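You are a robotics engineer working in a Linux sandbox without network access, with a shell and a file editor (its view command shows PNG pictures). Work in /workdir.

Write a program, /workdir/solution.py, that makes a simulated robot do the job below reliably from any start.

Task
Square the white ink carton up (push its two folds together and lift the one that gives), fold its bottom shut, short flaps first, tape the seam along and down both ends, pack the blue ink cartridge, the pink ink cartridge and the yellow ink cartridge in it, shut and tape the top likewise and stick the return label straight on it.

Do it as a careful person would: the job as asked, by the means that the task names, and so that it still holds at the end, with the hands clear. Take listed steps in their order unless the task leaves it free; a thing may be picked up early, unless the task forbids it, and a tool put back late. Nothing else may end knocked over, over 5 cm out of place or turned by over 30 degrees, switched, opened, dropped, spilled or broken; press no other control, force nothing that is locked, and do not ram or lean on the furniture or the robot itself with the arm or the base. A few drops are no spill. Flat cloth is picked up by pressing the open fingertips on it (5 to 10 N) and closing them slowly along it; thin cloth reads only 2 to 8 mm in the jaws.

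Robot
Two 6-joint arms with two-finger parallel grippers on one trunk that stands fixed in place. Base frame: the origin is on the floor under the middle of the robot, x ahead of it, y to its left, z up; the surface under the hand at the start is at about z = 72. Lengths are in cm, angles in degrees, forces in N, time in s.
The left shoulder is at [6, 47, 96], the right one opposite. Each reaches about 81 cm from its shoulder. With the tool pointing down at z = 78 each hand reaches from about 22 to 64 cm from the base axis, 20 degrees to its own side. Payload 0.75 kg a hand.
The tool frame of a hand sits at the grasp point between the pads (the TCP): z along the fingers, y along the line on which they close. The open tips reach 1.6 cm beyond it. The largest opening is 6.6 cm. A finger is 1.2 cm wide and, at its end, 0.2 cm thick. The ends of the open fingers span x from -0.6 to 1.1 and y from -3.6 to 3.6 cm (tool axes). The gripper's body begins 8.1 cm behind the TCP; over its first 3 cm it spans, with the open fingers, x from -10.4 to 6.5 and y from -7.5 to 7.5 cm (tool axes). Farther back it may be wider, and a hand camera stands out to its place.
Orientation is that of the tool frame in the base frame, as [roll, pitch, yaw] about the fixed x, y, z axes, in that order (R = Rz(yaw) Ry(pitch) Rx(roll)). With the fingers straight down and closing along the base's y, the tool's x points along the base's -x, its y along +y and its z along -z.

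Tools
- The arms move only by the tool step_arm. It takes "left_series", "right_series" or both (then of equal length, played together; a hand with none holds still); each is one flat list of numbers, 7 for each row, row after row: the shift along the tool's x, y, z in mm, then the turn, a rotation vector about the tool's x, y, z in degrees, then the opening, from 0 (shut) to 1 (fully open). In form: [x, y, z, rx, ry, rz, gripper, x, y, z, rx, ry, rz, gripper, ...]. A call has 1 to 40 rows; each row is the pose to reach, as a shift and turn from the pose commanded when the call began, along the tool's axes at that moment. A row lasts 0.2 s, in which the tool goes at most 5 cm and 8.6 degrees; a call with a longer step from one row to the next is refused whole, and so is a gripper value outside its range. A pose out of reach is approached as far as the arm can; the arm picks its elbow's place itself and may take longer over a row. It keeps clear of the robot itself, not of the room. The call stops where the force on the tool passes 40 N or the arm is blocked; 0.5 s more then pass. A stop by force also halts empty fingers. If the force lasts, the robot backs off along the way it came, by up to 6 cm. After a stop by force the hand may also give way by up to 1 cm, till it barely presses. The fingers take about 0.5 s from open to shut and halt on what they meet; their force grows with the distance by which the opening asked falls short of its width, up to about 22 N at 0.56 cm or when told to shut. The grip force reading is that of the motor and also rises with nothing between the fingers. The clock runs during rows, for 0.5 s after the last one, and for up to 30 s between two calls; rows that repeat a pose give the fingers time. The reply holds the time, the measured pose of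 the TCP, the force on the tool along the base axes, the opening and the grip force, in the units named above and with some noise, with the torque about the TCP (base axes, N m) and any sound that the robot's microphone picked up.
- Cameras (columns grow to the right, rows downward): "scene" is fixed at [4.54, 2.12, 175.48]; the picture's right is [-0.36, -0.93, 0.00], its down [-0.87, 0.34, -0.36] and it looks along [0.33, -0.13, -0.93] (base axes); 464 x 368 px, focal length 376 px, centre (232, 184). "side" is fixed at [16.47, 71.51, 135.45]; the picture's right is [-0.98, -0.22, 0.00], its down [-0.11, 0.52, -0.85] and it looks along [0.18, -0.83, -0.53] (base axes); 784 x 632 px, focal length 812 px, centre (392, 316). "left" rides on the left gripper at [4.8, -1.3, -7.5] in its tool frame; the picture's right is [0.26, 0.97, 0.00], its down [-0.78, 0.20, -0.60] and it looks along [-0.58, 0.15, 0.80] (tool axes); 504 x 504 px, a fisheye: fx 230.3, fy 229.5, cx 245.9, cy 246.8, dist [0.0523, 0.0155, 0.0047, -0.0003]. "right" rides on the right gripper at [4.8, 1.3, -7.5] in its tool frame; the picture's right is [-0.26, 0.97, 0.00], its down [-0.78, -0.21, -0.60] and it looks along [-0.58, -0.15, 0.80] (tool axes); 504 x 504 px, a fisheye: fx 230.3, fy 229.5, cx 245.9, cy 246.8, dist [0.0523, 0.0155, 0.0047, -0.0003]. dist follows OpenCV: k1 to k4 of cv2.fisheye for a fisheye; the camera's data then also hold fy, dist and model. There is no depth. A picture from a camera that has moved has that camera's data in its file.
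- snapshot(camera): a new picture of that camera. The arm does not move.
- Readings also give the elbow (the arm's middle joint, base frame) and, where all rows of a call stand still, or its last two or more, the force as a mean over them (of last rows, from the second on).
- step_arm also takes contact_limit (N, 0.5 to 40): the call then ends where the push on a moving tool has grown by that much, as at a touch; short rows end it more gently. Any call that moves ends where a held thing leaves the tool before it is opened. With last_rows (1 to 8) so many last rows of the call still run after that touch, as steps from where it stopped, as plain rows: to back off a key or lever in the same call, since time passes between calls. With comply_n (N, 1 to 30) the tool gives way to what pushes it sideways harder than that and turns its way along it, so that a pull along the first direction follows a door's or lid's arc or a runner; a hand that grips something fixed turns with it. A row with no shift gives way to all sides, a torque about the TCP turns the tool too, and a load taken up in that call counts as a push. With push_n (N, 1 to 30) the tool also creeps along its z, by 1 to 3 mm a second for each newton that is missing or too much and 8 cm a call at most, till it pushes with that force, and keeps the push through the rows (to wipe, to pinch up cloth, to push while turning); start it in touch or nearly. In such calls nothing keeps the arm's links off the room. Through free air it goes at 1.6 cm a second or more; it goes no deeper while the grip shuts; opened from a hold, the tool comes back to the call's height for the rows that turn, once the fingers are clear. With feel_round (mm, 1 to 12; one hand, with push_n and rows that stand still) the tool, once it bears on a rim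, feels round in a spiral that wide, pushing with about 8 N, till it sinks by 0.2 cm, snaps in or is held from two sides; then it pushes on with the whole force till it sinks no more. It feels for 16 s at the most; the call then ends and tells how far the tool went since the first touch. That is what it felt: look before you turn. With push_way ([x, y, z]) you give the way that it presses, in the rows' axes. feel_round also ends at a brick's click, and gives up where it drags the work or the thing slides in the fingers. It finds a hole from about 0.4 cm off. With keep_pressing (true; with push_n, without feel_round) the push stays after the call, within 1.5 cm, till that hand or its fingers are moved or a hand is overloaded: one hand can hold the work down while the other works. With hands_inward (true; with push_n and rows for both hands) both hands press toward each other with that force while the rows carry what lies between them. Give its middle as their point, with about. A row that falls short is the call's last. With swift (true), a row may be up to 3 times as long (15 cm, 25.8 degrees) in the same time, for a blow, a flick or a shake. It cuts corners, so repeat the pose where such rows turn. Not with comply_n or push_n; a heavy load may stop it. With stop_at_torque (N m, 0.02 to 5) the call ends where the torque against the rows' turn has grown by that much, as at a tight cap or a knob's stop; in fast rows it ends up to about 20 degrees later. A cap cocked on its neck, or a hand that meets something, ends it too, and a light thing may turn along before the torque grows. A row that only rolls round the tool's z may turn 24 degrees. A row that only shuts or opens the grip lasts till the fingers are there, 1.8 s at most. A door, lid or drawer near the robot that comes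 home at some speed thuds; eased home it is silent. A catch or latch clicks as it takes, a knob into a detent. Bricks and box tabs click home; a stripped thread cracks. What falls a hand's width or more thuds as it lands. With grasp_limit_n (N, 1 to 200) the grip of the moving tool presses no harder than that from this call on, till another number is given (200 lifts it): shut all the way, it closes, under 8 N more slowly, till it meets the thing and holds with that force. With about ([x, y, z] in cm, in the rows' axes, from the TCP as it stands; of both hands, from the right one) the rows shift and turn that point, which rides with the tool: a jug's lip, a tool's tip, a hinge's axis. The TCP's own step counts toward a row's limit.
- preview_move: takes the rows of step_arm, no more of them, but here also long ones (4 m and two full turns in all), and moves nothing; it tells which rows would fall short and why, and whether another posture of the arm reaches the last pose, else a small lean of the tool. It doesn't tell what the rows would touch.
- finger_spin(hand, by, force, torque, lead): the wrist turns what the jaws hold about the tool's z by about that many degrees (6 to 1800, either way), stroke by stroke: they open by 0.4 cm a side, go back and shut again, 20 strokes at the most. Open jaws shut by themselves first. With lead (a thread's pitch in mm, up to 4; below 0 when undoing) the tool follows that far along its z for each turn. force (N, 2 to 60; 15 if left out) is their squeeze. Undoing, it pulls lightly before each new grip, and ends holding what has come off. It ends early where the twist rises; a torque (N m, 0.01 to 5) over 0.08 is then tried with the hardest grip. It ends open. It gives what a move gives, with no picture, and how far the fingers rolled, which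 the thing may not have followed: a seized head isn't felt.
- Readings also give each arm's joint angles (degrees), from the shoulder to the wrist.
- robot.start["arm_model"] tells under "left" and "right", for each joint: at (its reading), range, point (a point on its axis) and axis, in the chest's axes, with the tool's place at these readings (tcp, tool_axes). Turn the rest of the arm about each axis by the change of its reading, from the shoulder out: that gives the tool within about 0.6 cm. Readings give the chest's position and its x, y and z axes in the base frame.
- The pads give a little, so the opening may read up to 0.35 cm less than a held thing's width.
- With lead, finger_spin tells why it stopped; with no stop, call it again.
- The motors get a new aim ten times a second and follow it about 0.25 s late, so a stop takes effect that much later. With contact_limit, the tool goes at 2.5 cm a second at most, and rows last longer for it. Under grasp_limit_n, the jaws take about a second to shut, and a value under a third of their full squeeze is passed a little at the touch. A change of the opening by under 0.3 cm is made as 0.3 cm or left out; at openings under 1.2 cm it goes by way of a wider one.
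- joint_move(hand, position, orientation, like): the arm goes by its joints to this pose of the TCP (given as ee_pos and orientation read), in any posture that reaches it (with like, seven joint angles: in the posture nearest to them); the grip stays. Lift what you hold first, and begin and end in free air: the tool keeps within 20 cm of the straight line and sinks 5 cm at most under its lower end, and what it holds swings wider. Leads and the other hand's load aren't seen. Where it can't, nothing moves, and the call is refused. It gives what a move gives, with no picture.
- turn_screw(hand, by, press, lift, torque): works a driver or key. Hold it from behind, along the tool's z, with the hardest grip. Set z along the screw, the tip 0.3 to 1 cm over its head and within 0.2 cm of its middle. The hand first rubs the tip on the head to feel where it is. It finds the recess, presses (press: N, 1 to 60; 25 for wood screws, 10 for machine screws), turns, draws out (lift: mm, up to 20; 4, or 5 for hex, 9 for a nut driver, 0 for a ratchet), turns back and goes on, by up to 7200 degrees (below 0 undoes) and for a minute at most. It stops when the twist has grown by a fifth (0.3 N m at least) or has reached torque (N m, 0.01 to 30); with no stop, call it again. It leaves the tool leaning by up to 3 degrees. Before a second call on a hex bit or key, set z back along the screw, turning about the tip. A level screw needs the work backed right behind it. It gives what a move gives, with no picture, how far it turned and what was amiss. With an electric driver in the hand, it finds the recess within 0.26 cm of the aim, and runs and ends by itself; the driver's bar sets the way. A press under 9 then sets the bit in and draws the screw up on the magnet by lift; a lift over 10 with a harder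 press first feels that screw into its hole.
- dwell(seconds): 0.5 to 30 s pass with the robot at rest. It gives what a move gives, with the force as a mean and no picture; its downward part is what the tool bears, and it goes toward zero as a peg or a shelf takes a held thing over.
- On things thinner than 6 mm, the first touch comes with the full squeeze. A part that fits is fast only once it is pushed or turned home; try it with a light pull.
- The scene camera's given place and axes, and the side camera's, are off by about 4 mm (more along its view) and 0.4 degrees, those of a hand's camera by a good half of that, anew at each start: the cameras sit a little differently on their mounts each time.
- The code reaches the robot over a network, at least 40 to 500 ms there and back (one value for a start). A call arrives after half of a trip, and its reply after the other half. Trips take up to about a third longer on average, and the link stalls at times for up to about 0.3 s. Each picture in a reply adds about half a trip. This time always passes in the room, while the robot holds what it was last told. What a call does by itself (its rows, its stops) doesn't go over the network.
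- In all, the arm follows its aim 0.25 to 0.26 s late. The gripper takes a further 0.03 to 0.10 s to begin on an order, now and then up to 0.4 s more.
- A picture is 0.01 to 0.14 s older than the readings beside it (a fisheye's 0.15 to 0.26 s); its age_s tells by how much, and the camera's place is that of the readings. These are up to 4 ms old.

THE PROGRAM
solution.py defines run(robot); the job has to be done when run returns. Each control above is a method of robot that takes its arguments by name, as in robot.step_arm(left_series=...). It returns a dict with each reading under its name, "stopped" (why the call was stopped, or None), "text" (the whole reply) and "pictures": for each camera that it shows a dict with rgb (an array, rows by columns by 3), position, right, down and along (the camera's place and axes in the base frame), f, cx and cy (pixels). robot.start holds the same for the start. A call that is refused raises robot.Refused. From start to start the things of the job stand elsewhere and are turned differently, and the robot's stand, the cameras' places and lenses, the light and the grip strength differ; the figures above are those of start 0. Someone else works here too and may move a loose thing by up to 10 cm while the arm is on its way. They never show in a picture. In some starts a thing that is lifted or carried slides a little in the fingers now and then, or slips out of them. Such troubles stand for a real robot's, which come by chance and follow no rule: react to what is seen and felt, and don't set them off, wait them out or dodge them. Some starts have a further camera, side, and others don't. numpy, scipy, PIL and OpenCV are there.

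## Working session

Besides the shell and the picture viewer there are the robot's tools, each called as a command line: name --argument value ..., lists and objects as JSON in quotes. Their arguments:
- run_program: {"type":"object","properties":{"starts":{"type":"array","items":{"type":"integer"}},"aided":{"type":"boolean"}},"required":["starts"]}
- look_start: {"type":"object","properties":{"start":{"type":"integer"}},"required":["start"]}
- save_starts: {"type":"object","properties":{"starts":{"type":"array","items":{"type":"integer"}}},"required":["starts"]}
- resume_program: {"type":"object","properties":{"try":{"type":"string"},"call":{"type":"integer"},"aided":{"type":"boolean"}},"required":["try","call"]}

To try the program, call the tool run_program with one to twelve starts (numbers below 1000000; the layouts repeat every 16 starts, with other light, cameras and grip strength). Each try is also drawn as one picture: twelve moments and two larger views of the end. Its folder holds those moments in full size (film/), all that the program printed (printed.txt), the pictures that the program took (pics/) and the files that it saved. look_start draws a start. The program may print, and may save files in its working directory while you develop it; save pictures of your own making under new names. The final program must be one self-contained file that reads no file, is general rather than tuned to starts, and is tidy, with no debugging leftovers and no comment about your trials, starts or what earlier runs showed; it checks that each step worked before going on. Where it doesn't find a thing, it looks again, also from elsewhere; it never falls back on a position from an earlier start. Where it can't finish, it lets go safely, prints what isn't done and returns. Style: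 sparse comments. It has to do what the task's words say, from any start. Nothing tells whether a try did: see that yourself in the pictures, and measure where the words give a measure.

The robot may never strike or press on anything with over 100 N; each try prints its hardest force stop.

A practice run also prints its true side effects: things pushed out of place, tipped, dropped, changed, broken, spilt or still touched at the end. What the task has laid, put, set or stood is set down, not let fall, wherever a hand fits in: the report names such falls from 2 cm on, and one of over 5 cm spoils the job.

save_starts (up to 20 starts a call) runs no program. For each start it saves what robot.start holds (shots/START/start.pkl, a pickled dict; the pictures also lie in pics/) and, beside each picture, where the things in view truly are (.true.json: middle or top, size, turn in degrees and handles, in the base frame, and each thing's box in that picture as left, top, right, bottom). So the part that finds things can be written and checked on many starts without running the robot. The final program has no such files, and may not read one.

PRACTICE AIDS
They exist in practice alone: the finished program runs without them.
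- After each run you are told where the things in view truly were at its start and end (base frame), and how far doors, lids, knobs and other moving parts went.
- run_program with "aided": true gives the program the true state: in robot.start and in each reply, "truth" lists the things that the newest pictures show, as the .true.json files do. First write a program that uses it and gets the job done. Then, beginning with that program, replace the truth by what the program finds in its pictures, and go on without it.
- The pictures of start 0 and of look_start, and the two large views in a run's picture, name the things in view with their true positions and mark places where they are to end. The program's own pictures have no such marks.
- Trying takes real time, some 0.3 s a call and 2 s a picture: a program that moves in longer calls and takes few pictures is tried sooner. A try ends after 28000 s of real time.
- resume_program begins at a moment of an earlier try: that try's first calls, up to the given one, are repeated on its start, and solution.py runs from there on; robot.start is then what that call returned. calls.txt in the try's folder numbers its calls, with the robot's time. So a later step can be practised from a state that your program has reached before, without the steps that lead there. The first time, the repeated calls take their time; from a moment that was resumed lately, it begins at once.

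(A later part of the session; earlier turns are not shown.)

View /workdir/v/s.png

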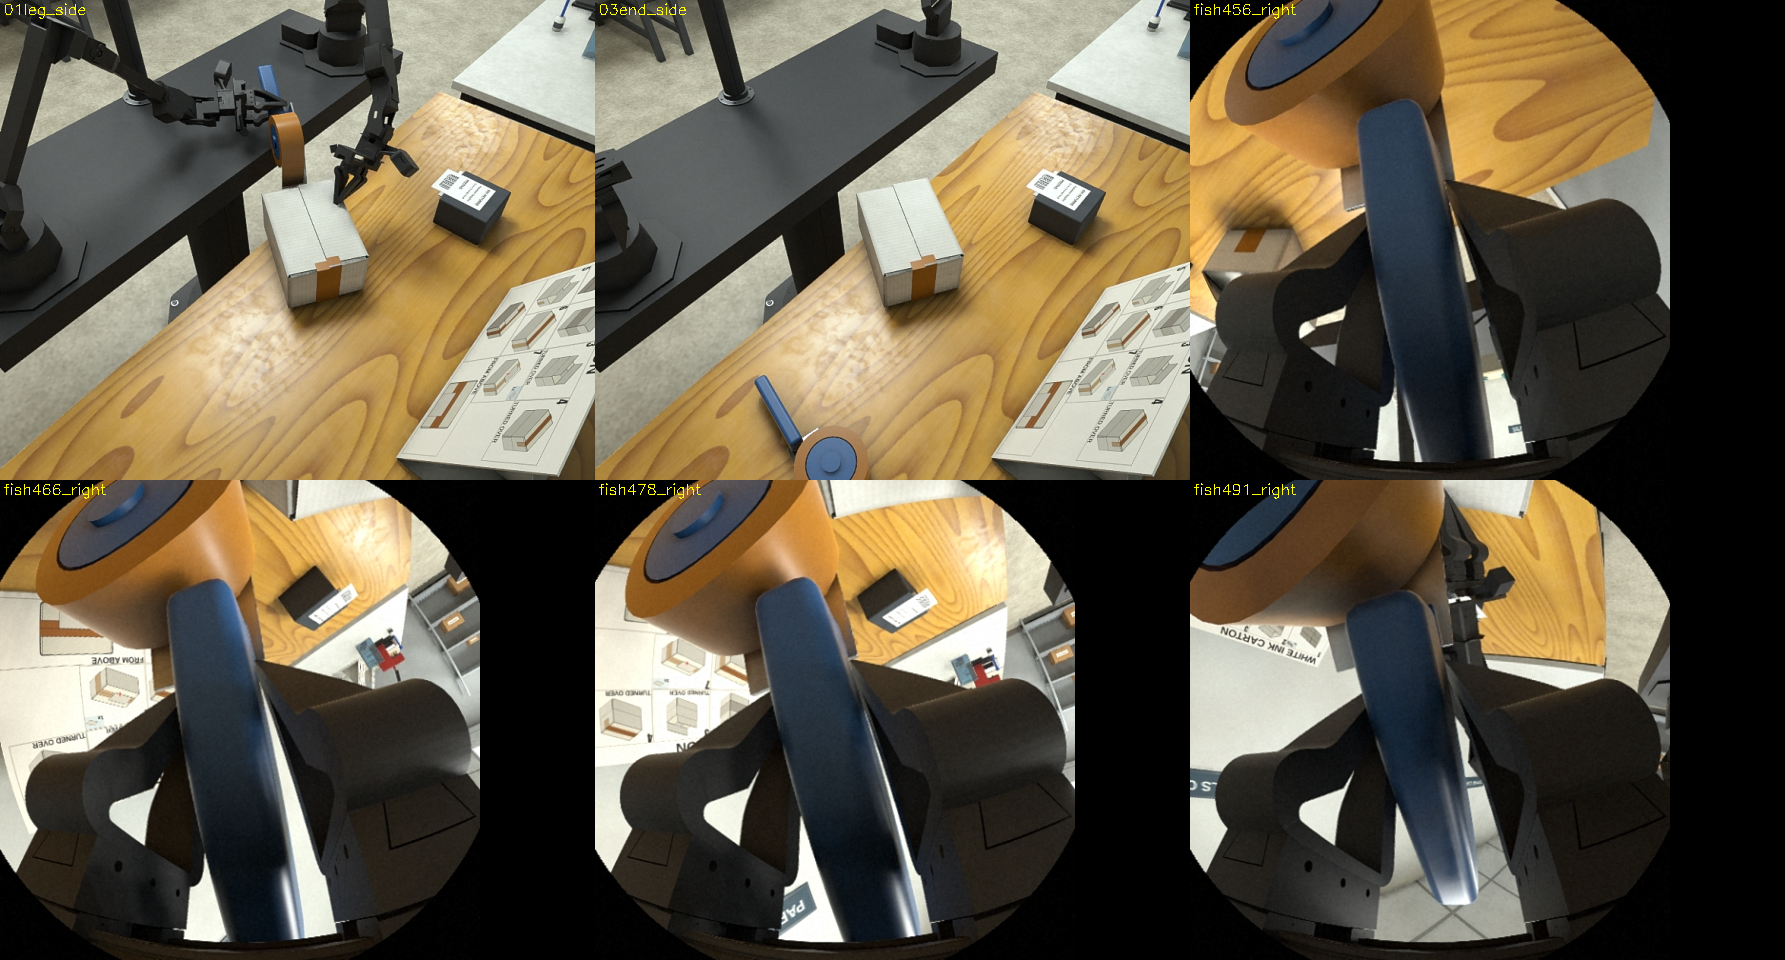

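```bash
cd /workdir; ls dev; wc -l dev/*.py | tail -60; cat dev/go.sh dev/o.sh dev/last.sh
```

```text
a1.py
a2.py
a3.py
a4.py
a5.py
a6.py
a7.py
a8.py
a9.py
base0.py
calib.py
crop.py
dbg.py
e1.py
e10.py
e11.py
e12.py
e13.py
e14.py
e15.py
e16.py
e17.py
e18.py
e19.py
e2.py
e20.py
e21.py
e22.py
e23.py
e24.py
e25.py
e26.py
e27.py
e28.py
e29.py
e3.py
e30.py
e31.py
e32.py
e33.py
e34.py
e35.py
e36.py
e37.py
e38.py
e39.py
e3b.py
e4.py
e5.py
e6.py
e7.py
e8.py
e9.py
go.sh
ik.py
job.py
last.sh
lib.py
o.sh
ov.py
rig.py
rig0.py
rig1.py
sheet.py
truth.py
view.py
    23 dev/a5.py
    22 dev/a6.py
    63 dev/a7.py
    34 dev/a8.py
    26 dev/a9.py
    23 dev/base0.py
   121 dev/calib.py
     8 dev/crop.py
   154 dev/dbg.py
    18 dev/e1.py
    23 dev/e10.py
     5 dev/e11.py
    20 dev/e12.py
    24 dev/e13.py
    22 dev/e14.py
    23 dev/e15.py
    30 dev/e16.py
     8 dev/e17.py
    25 dev/e18.py
    63 dev/e19.py
    21 dev/e2.py
    27 dev/e20.py
    21 dev/e21.py
    24 dev/e22.py
    25 dev/e23.py
    23 dev/e24.py
    42 dev/e25.py
    46 dev/e26.py
    34 dev/e27.py
    41 dev/e28.py
    23 dev/e29.py
    21 dev/e3.py
    22 dev/e30.py
    39 dev/e31.py
    67 dev/e32.py
    66 dev/e33.py
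    35 dev/e34.py
    32 dev/e35.py
    48 dev/e36.py
    16 dev/e37.py
    15 dev/e38.py
    14 dev/e39.py
    12 dev/e3b.py
    13 dev/e4.py
    18 dev/e5.py
    16 dev/e6.py
    17 dev/e7.py
    32 dev/e8.py
    16 dev/e9.py
     7 dev/ik.py
   353 dev/job.py
   168 dev/lib.py
    21 dev/ov.py
   326 dev/rig.py
   159 dev/rig0.py
   292 dev/rig1.py
    15 dev/sheet.py
    29 dev/truth.py
    19 dev/view.py
  3017 total
#!/bin/bash
cd /workdir; cat dev/lib.py dev/rig.py dev/calib.py dev/job.py dev/dbg.py dev/truth.py "$@" > solution.py; python3 -m py_compile solution.py
cat $(ls -d /workdir/runs/* | sort -V | tail -1)/out.txt
#!/bin/bash
ls -d /workdir/runs/* | sort -V | tail -1
```

```bash
cd /workdir; cat dev/lib.py dev/rig.py
```

```text
import itertools
import math
import re

import cv2
import numpy as np
from scipy.optimize import least_squares
from scipy.spatial.transform import Rotation

HANDS = ('left', 'right')
X, Y, Z = np.eye(3)
TABLE = 72.
TIP = np.array([0.35, 0, 1.6])


def unit(v):
    v = np.asarray(v, float)
    return v / np.linalg.norm(v)


def from_rotvec(v):
    return cv2.Rodrigues(np.radians(np.asarray(v, float)))[0]


def rot(axis, degrees):
    return from_rotvec(unit(axis) * degrees)


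def rotvec(R):
    return Rotation.from_matrix(R).as_rotvec(degrees=True)


def pose(p=(0, 0, 0), R=np.eye(3)):
    T = np.eye(4)
    T[:3, :3], T[:3, 3] = R, p
    return T


def nudge(x):
    return pose(x[:3], from_rotvec(x[3:6]))


def inverse(T):
    return pose(-T[:3, :3].T @ T[:3, 3], T[:3, :3].T)


def apply(T, points):
    return np.asarray(points, float) @ T[:3, :3].T + T[:3, 3]


def shifted(T, d):
    return pose(T[:3, 3] + d, T[:3, :3])


def aim(z, x):
    """Tool axes with the fingers along z and the tool's x as near to x as can be."""
    z = unit(z)
    x = unit(np.asarray(x, float) - z * np.dot(x, z))
    return np.column_stack([x, np.cross(z, x), z])


def blend(A, B, s):
    turn = rotvec(A[:3, :3].T @ B[:3, :3])
    return pose(A[:3, 3] + s * (B[:3, 3] - A[:3, 3]), A[:3, :3] @ from_rotvec(s * turn))


def gap(A, B):
    alike = ((A[:3, :3] * B[:3, :3]).sum() - 1) / 2
    return np.linalg.norm(A[:3, 3] - B[:3, 3]), math.degrees(math.acos(min(1, max(-1, alike))))


def sin(degrees):
    return math.sin(math.radians(degrees))


def cos(degrees):
    return math.cos(math.radians(degrees))


def heading(v):
    return math.degrees(math.atan2(v[1], v[0]))


def placed(x, y, z, yaw):
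    return pose([x, y, z], rot(Z, yaw))


def wrap(degrees, period=360):
    return (degrees + period / 2) % period - period / 2


UPPER, FORE, HAND, CRANK = 30.59, 30.0, 19.97, 11.23
LIMITS = np.array([[-175, 175], [-104, 70], [2, 178], [-175, 175], [-105, 126], [-175, 175]], float)
TOOL_AT_ZERO = np.array([[0, 0, 1], [0, 1, 0], [-1, 0, 0]], float)
SHOULDER = {'left': np.array([6., 47, 96]), 'right': np.array([6., -47, 96])}
MIRROR = {'left': np.array([-1, 1, 1, -1, 1, -1]), 'right': np.ones(6)}


def chain(hand, q):
    """The tool's pose, and each joint's point and axis."""
    R0 = rot(Z, q[0])
    s = SHOULDER[hand]
    elbow = s + R0 @ rot(Y, q[1] + CRANK) @ Z * UPPER
    R2 = R0 @ rot(Y, q[1] + q[2] - 90)
    wrist = elbow + R2 @ X * FORE
    R3 = R2 @ rot(X, q[3])
    R5 = R3 @ rot(Y, q[4]) @ rot(X, q[5])
    points = np.array([s, s, elbow, wrist, wrist, wrist])
    axes = np.array([Z, R0 @ Y, R0 @ Y, R2 @ X, R3 @ Y, R5 @ X])
    return pose(wrist + R5 @ X * HAND, R5 @ TOOL_AT_ZERO), points, axes


def postures(hand, T):
    """Joint angles for poses, with the wrist bent either way, and the reach to spare in cm."""
    w = T[..., :3, 3] - HAND * T[..., :3, 2] - SHOULDER[hand]
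    waist, d = np.arctan2(w[..., 1], w[..., 0]), np.linalg.norm(w, axis=-1)
    rise, spare = np.arcsin(w[..., 2] / d), UPPER + FORE - d
    corner = lambda a, b: np.arccos(np.clip((a * a + d * d - b * b) / (2 * a * d), -1, 1))
    shoulder = math.pi / 2 - rise - corner(UPPER, FORE) - math.radians(CRANK)
    slope = corner(FORE, UPPER) - rise
    fore = Rotation.from_euler('ZY', np.column_stack([waist.ravel(), slope.ravel()])).as_matrix()
    M = fore.reshape(*d.shape, 3, 3).swapaxes(-1, -2) @ T[..., :3, :3] @ TOOL_AT_ZERO.T
    q = np.degrees(np.stack([waist, shoulder, slope + math.pi / 2 - shoulder, np.arctan2(M[..., 1, 0], -M[..., 2, 0]),
                             np.arccos(np.clip(M[..., 0, 0], -1, 1)), np.arctan2(M[..., 0, 1], M[..., 0, 2])], -1))
    return np.stack([q, wrap(q * [1, 1, 1, 1, -1, 1] + [0, 0, 0, 180, 0, 180])]), spare


def solve_joints(hand, T, near):
    return min(near + wrap(postures(hand, T)[0] - near), key=lambda q: np.abs(q - near).sum())


class Camera:
    def __init__(self, picture):
        self.rgb = picture.get('rgb')
        axes = np.column_stack([picture['right'], picture['down'], picture['along']])
        self.T = pose(picture['position'], Rotation.from_matrix(axes).as_matrix())
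        self.focal = np.array([picture['f'], picture.get('fy', picture['f'])])
        self.centre = np.array([picture['cx'], picture['cy']])
        self.dist = np.array(picture['dist']) if picture.get('model') == 'fisheye' else None

    def bent(self, angle):
        return angle * (1 + sum(k * angle**(2 * i + 2) for i, k in enumerate(self.dist)))

    def project(self, points):
        p = apply(inverse(self.T), points)
        if self.dist is None:
            return p[..., :2] / p[..., 2:] * self.focal + self.centre
        r = np.maximum(np.linalg.norm(p[..., :2], axis=-1, keepdims=True), 1e-9)
        return p[..., :2] / r * self.bent(np.arctan2(r, p[..., 2:])) * self.focal + self.centre

    def rays(self, pixels):
        u = (np.asarray(pixels, float) - self.centre) / self.focal
        r = np.maximum(np.linalg.norm(u, axis=-1, keepdims=True), 1e-9)
        if self.dist is None:
            angle = np.arctan(r)
        else:
            table = np.linspace(0, 1.7, 400)
            angle = np.interp(r, self.bent(table), table)
        return np.concatenate([u / r * np.sin(angle), np.cos(angle)], -1) @ self.T[:3, :3].T

    def on_plane(self, pixels, point, normal=Z):
        d = self.rays(pixels)
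        o = self.T[:3, 3]
        return o + d * (np.dot(np.asarray(point) - o, normal) / (d @ normal))[..., None]

    def sample(self, points, image=None):
        uv = self.project(points).astype(np.float32)
        return cv2.remap(self.rgb if image is None else image, uv[..., 0], uv[..., 1], cv2.INTER_LINEAR)


SOFTNESS = np.array([0.33, 0.29, 0.16, 0.8, 0.5, 3])


def toward(azimuth, tilt, roll=0):
    """Fingers leaning from straight down toward an azimuth; at roll 0 the housing is on top."""
    return rot(Z, azimuth) @ rot(Y, -tilt) @ np.diag([-1., 1, -1]) @ rot(Z, roll)


def tip_pose(p, R, point=TIP):
    return pose(np.asarray(p, float) - R @ point, R)


def strain(hand, paths, near):
    """How badly an arm follows each of some paths of poses, and the joint angles to begin with."""
    Q, spare = postures(hand, paths)
    cost = (overrun(Q, 8) + 0.1 * overrun(Q, 30)).sum(-1).max(-1) / 3 + np.maximum(0, 25 - np.abs(Q[..., 4])).max(-1) / 15
    cost += (3 * np.maximum(0, 1.5 - spare) + 0.1 * np.maximum(0, 5 - spare)).max(-1)
    cost += 20 * (np.abs(np.diff(Q, axis=-2)) > 150).any((-1, -2)) + np.abs(Q[..., 0, :] - near).sum(-1) / 1000
    side = cost.argmin(0)
    return cost.min(0), np.where(side[..., None], Q[1, ..., 0, :], Q[0, ..., 0, :])


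def best_joints(hand, path, near):
    """Joint angles for the first of some poses, in the posture that serves them all."""
    path = path if isinstance(path, list) else [path]
    return strain(hand, np.array([blend(A, B, s) for A, B in zip(path, path[1:]) for s in (0, 0.25, 0.5, 0.75)] + path[-1:]), near)[1]


def choose(rig, options, make, boxes, opening=0, spared=4, dislike=None, margin=1.5, cargo=None):
    """The option whose paths of poses suit the arms best and leave the hands most room, and what it costs."""
    options = list(options)
    made = [make(*option) for option in options]
    paths = {hand: np.array([path[hand] for path in made]) for hand in made[0]}
    cost = sum(strain(hand, P, rig.arms[hand].aim)[0] for hand, P in paths.items())
    cost = cost + [dislike(*option) if dislike else 0 for option in options]
    skin = hull(opening, spared) if cargo is None else np.vstack([hull(opening, spared), cargo])
    best, least = 0, math.inf
    for batch in np.array_split(np.argsort(cost), math.ceil(len(cost) / 30)):
        if cost[batch[0]] >= least:
            break
        total = cost[batch]
        for P in paths.values():
            points = skin @ P[batch, :, :3, :3].swapaxes(-1, -2) + P[batch, :, None, :3, 3]
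            room = np.array([clearance(points, box).min(-1) for box in boxes])
            total = total + np.maximum(0, margin - room).max(0) + 3 * np.maximum(0, 0.4 - room).sum(0)
        if total.min() < least:
            best, least = batch[total.argmin()], total.min()
    print('  choose', make.__name__, list(paths), np.round(options[best], 1), round(least, 2))
    return options[best], least


def overrun(q, margin=0):
    return np.maximum(0, np.maximum(LIMITS[:, 0] + margin - q, q - LIMITS[:, 1] + margin))


class Arm:
    def __init__(self, hand):
        self.hand = hand
        self.offset, self.bias = np.zeros(6), np.zeros(6)
        self.mount = np.eye(4)
        self.grip = 1.
        self.point, self.push = TIP, np.zeros(3)
        self.load_at, self.load = TIP, 0.
        self.cargo = np.zeros((0, 3))

    def read(self, reply):
        get = lambda key: reply[f'{self.hand}_{key}']
        self.reading = pose(get('ee_pos'), Rotation.from_euler('xyz', get('orientation'), degrees=True).as_matrix())
        self.angles = np.delete(get('joint angles'), 2) * MIRROR[self.hand]
        self.opening, self.force = get('opening'), np.array(get('force'))

    def restart(self):
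        self.sent, self.aim, self.push = self.reading.copy(), self.q, np.zeros(3)

    @property
    def q(self):
        return self.angles + self.offset

    @property
    def at(self):
        return chain(self.hand, self.q)[0] @ inverse(chain(self.hand, self.angles)[0]) @ self.reading

    @property
    def goal(self):
        return chain(self.hand, self.aim)[0]

    @property
    def tip(self):
        return apply(self.at, TIP)

    @property
    def lag(self):
        return apply(self.goal, TIP) - self.tip

    def command(self, q, sense, push):
        """The pose to ask for, so that the joints get to q against friction, droop, load and push."""
        T, points, axes = chain(self.hand, q)
        moments = np.cross(apply(T, self.point) - points, push) + np.cross(apply(T, self.load_at) - points, self.load * Z)
        give = SOFTNESS * (moments * axes).sum(1) / 100
        lever = np.linalg.norm((apply(T, [0, 0, -8]) - SHOULDER[self.hand])[:2]) / 30
        friction = np.array([0.15, 0.15 + 0.55 * lever, 0.39, 0.18, 0.25, 0.18])
        droop = np.array([-0.1, 0.85 - 0.8 * lever, -0.1, 0, 0, 0])
        return chain(self.hand, q - self.offset + self.bias + droop + give + sense * friction)[0]


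class Rig:
    def __init__(self, robot):
        self.robot = robot
        self.arms = {hand: Arm(hand) for hand in HANDS}
        self.left, self.right = self.arms.values()
        self.scene_fix = np.eye(4)
        self.boxes, self.sounds = {}, []
        self.read(robot.start)
        for arm in self.arms.values():
            arm.restart()

    def read(self, reply):
        self.reply = reply
        self.sounds += re.findall(r'heard:(.*)', reply['text'])
        for arm in self.arms.values():
            arm.read(reply)
        return reply

    def plan(self, goals, speed, turn):
        """Joint rows through lists of goals: poses are reached in a line, joint angles by the joints."""
        rows = [{hand: self.arms[hand].aim for hand in goals}]
        for k in range(max(map(len, goals.values()))):
            first = rows[-1]
            ends = {hand: path[min(k, len(path) - 1)] for hand, path in goals.items()}
            starts = {hand: chain(hand, q)[0] for hand, q in first.items()}
            done, stride = 0., 1.
            while done < 1 - 1e-9:
                stride = min(stride * 1.5, 1 - done)
                for _ in range(12):
                    row, load = {}, 0
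                    for hand, end in ends.items():
                        last, s = rows[-1][hand], done + stride
                        if end.ndim == 1:
                            row[hand] = first[hand] + s * (end - first[hand])
                        else:
                            row[hand] = solve_joints(hand, blend(starts[hand], end, s), last)
                        shift, angle = gap(chain(hand, last)[0], chain(hand, row[hand])[0])
                        load = max(load, shift / speed, angle / turn, np.abs(row[hand] - last).max() / 13)
                    if load <= 1:
                        break
                    stride *= max(0.3, 0.97 / load)
                done += stride
                rows.append(row)
        return rows

    def go(self, speed=2.5, turn=6., hold=2, grip=None, ease=False, push=None, options=None, **goals):
        """Moves one hand or both; tells whether all of the way was gone. With ease the jaws move in step with it."""
        rows = self.plan({hand: g if isinstance(g, list) else [g] for hand, g in goals.items()}, speed, turn)
        arms, moving = [self.arms[hand] for hand in goals], len(rows) - 1
        changes = [(push or {}).get(arm.hand, arm.push) - arm.push for arm in arms]
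        ramp = max(1, math.ceil(np.linalg.norm(changes, axis=1).max() / 4))
        rows += [rows[-1]] * (max(0, ramp - moving) + max(1, 2 * hold))
        senses, steps = np.zeros((len(arms), 6)), []
        for k, (last, row) in enumerate(zip(rows, rows[1:]), 1):
            senses = np.clip(senses + [(row[hand] - last[hand]) / 0.12 for hand in goals], -1, 1) * (k < len(rows) - 1)
            steps.append([])
            for arm, sense, change in zip(arms, senses, changes):
                force = arm.push + change * min(1, k / ramp)
                opening = np.interp(k if ease else moving, [0, moving], [arm.grip, (grip or {}).get(arm.hand, arm.grip)])
                steps[-1].append((arm.command(row[arm.hand], sense, force), row[arm.hand], force, opening))
        return self.play(arms, steps, options or {})

    def play(self, arms, steps, options):
        """Sends steps of pose, joints, push and opening; goes on after stops that only tell of jaws losing touch."""
        for _ in range(12):
            rows, last = [], [arm.sent for arm in arms]
            for step in steps:
                parts = 1 + int(np.max([np.divide(gap(T, end[0]), [4.8, 8.4]) for T, end in zip(last, step)]))
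                rows += [[(blend(T, end[0], (i + 1) / parts), *end[1:]) for T, end in zip(last, step)] for i in range(parts)]
                last = [end[0] for end in step]
            series = {}
            for arm, column in zip(arms, zip(*rows[:40])):
                moves = [(inverse(arm.sent) @ T, opening) for T, _, _, opening in column]
                series[arm.hand + '_series'] = [round(float(v), 4) for D, opening in moves for v in (*D[:3, 3] * 10, *rotvec(D[:3, :3]), opening)]
            reply = self.read(self.robot.step_arm(**series, **options))
            short = re.search(r'out of reach.*?row (\d+)', reply['text'])
            slipped = re.search(r'stopped in row (\d+).*held thing left', reply['text'])
            done = int((slipped or short)[1]) if slipped or short else min(40, len(rows))
            for arm, reached in zip(arms, rows[done - 1]):
                arm.sent, arm.aim, arm.push, arm.grip = reached
                if reply['stopped']:
                    arm.restart()
                elif np.abs(arm.q - arm.aim).max() > 25:
                    arm.aim = solve_joints(arm.hand, arm.goal, arm.q)
            if short or reply['stopped'] and not slipped:
                return False
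            steps = rows[max(0, done - 2):] if slipped or reply['stopped'] else rows[done:]
            if not steps:
                return True
        return False

    def swing(self, grip=None, speed=3.5, **goals):
        """Goes by the joints, round what is in the way, to joint angles, a pose or the first of some poses."""
        ends = {hand: g if np.shape(g) == (6,) else best_joints(hand, g, self.arms[hand].aim) for hand, g in goals.items()}
        paths = {}
        for hand, end in ends.items():
            other = self.arms[HANDS[hand == 'left']]
            boxes = self.room()
            for q in (other.aim, ends.get(other.hand, other.aim)):
                boxes += hand_boxes(chain(other.hand, q)[0])
            paths[hand] = route(self.arms[hand], end, boxes)
        if max(map(len, paths.values())) == 1:
            return self.go(grip=grip, speed=speed, turn=7.5, **paths)
        return self.go(grip=grip, speed=speed, turn=7.5, **{hand: path if len(path) > 1 else list(np.linspace(self.arms[hand].aim, path[0], 4)[1:])
                                                            for hand, path in paths.items()})

    def room(self, *but):
        return [*FURNITURE, *[box for name, box in self.boxes.items() if name not in but]]

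    def wait(self, seconds):
        self.read(self.robot.dwell(seconds=seconds))

    def heard(self, sound):
        """How often a sound was heard since last asked."""
        count = sum(len(re.findall(r'\b' + sound, line)) for line in self.sounds)
        self.sounds = [line.replace(sound, '') for line in self.sounds]
        return count

    def jaws(self, wait=3, options=None, **openings):
        return self.go(hold=wait, grip=openings, options=options, **{hand: self.arms[hand].aim for hand in openings})

    def learn(self, *hands):
        """In free air: takes what the joints still lack as their bias."""
        for hand in hands:
            arm = self.arms[hand]
            lack = arm.aim - arm.q
            arm.bias += lack
            arm.aim = arm.q.copy()

    def picture(self, camera):
        return self.placed(camera, self.robot.snapshot(camera=camera)['pictures'][camera])

    def placed(self, name, picture):
        camera = Camera(picture)
        camera.name = name
        if name in HANDS:
            arm = self.arms[name]
            camera.angles = arm.angles
            camera.in_hand = inverse(chain(name, arm.angles)[0]) @ camera.T
            camera.T = chain(name, arm.q)[0] @ arm.mount @ camera.in_hand
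        else:
            camera.T = camera.T @ self.scene_fix
        return camera


def hull(opening, spared=0):
    """Points on the surface of a hand, in its tool frame, save for so many cm of the fingertips."""
    points = [[0.35 + edge * (0.55 + 0.32 * back), side * (3.3 * opening + 0.2 + 0.38 * back), 1.6 - back]
              for back in np.arange(spared, 7.5, 1.2) for edge in (-1, 0, 1) for side in (-1, 1)]
    return np.vstack([points, *[box_points(box, 2.2) for box in HAND_PARTS]])


def clearance(points, box):
    frame, half = box
    outside = np.abs(apply(inverse(frame), points)) - half
    return (np.linalg.norm(np.maximum(outside, 0), axis=-1) + np.minimum(outside.max(-1), 0)).min(-1)


def span(low, high, frame=np.eye(4)):
    low, high = np.asarray(low, float), np.asarray(high, float)
    return frame @ pose((low + high) / 2), (high - low) / 2


def box_points(box, step=4):
    frame, half = box
    grid = np.meshgrid(*[np.linspace(-h, h, 1 + math.ceil(2 * h / step)) for h in half])
    points = np.stack(grid, -1).reshape(-1, 3)
    return apply(frame, points[(np.abs(points) > half - 1e-6).any(1)])


FURNITURE = [span([-35, -70, 76.5], [15, 70, 83.5]), span([0, -150, 0], [150, 150, TABLE])]
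HAND_PARTS = [span([-2.7, -7.6, -10.2], [2, 7.6, -7.4]), span([-11, -2.2, -13.5], [-4, 2.2, -9]), span([4.3, -2.2, -10], [6.5, 2.2, -7]),
              span([-2, -2, -22], [2, 2, -12])]
HAND_BOXES = [span([-2, -4, -7], [2.5, 4, 1.6]), span([-11, -7.5, -14], [6.5, 7.5, -7]), span([-3, -3, -25], [3, 3, -14])]


def hand_boxes(T):
    return [(T @ frame, half) for frame, half in HAND_BOXES]


def bodies(hand, Q, points):
    """Where points of a hand, and its forearm, are at many sets of joint angles."""
    Q = np.atleast_2d(Q)
    turned = lambda axes, *angles: Rotation.from_euler(axes, np.column_stack(angles), degrees=True).as_matrix()
    elbow = SHOULDER[hand] + turned('ZY', Q[:, 0], Q[:, 1] + CRANK)[..., 2] * UPPER
    fore = turned('ZY', Q[:, 0], Q[:, 1] + Q[:, 2] - 90)
    tool = fore @ turned('XYX', *Q[:, 3:].T) @ TOOL_AT_ZERO
    tcp = elbow + fore[..., 0] * FORE + tool[..., 2] * HAND
    sleeve = np.array([[x, y, z] for x in (12, 18, 24, 30) for y in (-2.5, 2.5) for z in (-2.5, 2.5)])
    return np.concatenate([points @ tool.transpose(0, 2, 1) + tcp[:, None], sleeve @ fore.transpose(0, 2, 1) + elbow[:, None]], 1)


def route(arm, end, boxes, margin=2.5):
    """Joint angles by way of which an arm gets to others with the most room."""
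    start, points = arm.aim, np.vstack([hull(arm.grip)[::2], arm.cargo])
    room = lambda P: np.array([clearance(P, box) for box in boxes])
    rims = bodies(arm.hand, [start, end], points)
    at_rims = room(rims)

    def lack(path):
        Q = np.vstack([np.linspace(a, b, 2 + int(np.abs(b - a).max() / 5)) for a, b in zip([start, *path], path)])
        P = bodies(arm.hand, Q, points)
        away = np.linalg.norm(P[:, None] - rims, axis=-1).max(-1)
        needed = np.minimum(margin, (at_rims[:, None] - 0.3 + 0.1 * away).min(-1))
        return (needed - room(P)).max()

    random = np.random.default_rng(0)
    best, least = [end], lack([end])
    for reach in (8, 16, 28, 45):
        vias = start + (end - start) * random.uniform([0, 0.5], [0.5, 1], (50, 2))[..., None]
        vias += reach * (random.normal(size=(50, 2, 6)) * [0.5, 0.4, 0.5, 0.3, 0.6, 0.3] + [0, -0.8, 0, 0, 0, 0])
        paths = [[*np.clip(via, LIMITS[:, 0] + 8, LIMITS[:, 1] - 8), end] for via in vias]
        for path in sorted(paths, key=lambda path: np.abs(np.diff([start, *path], axis=0)).max(1).sum()):
            if least <= 0:
                return best
            if (found := lack(path)) < least:
                best, least = path, found
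    print('  !! no route', arm.hand, least)
    return best
```

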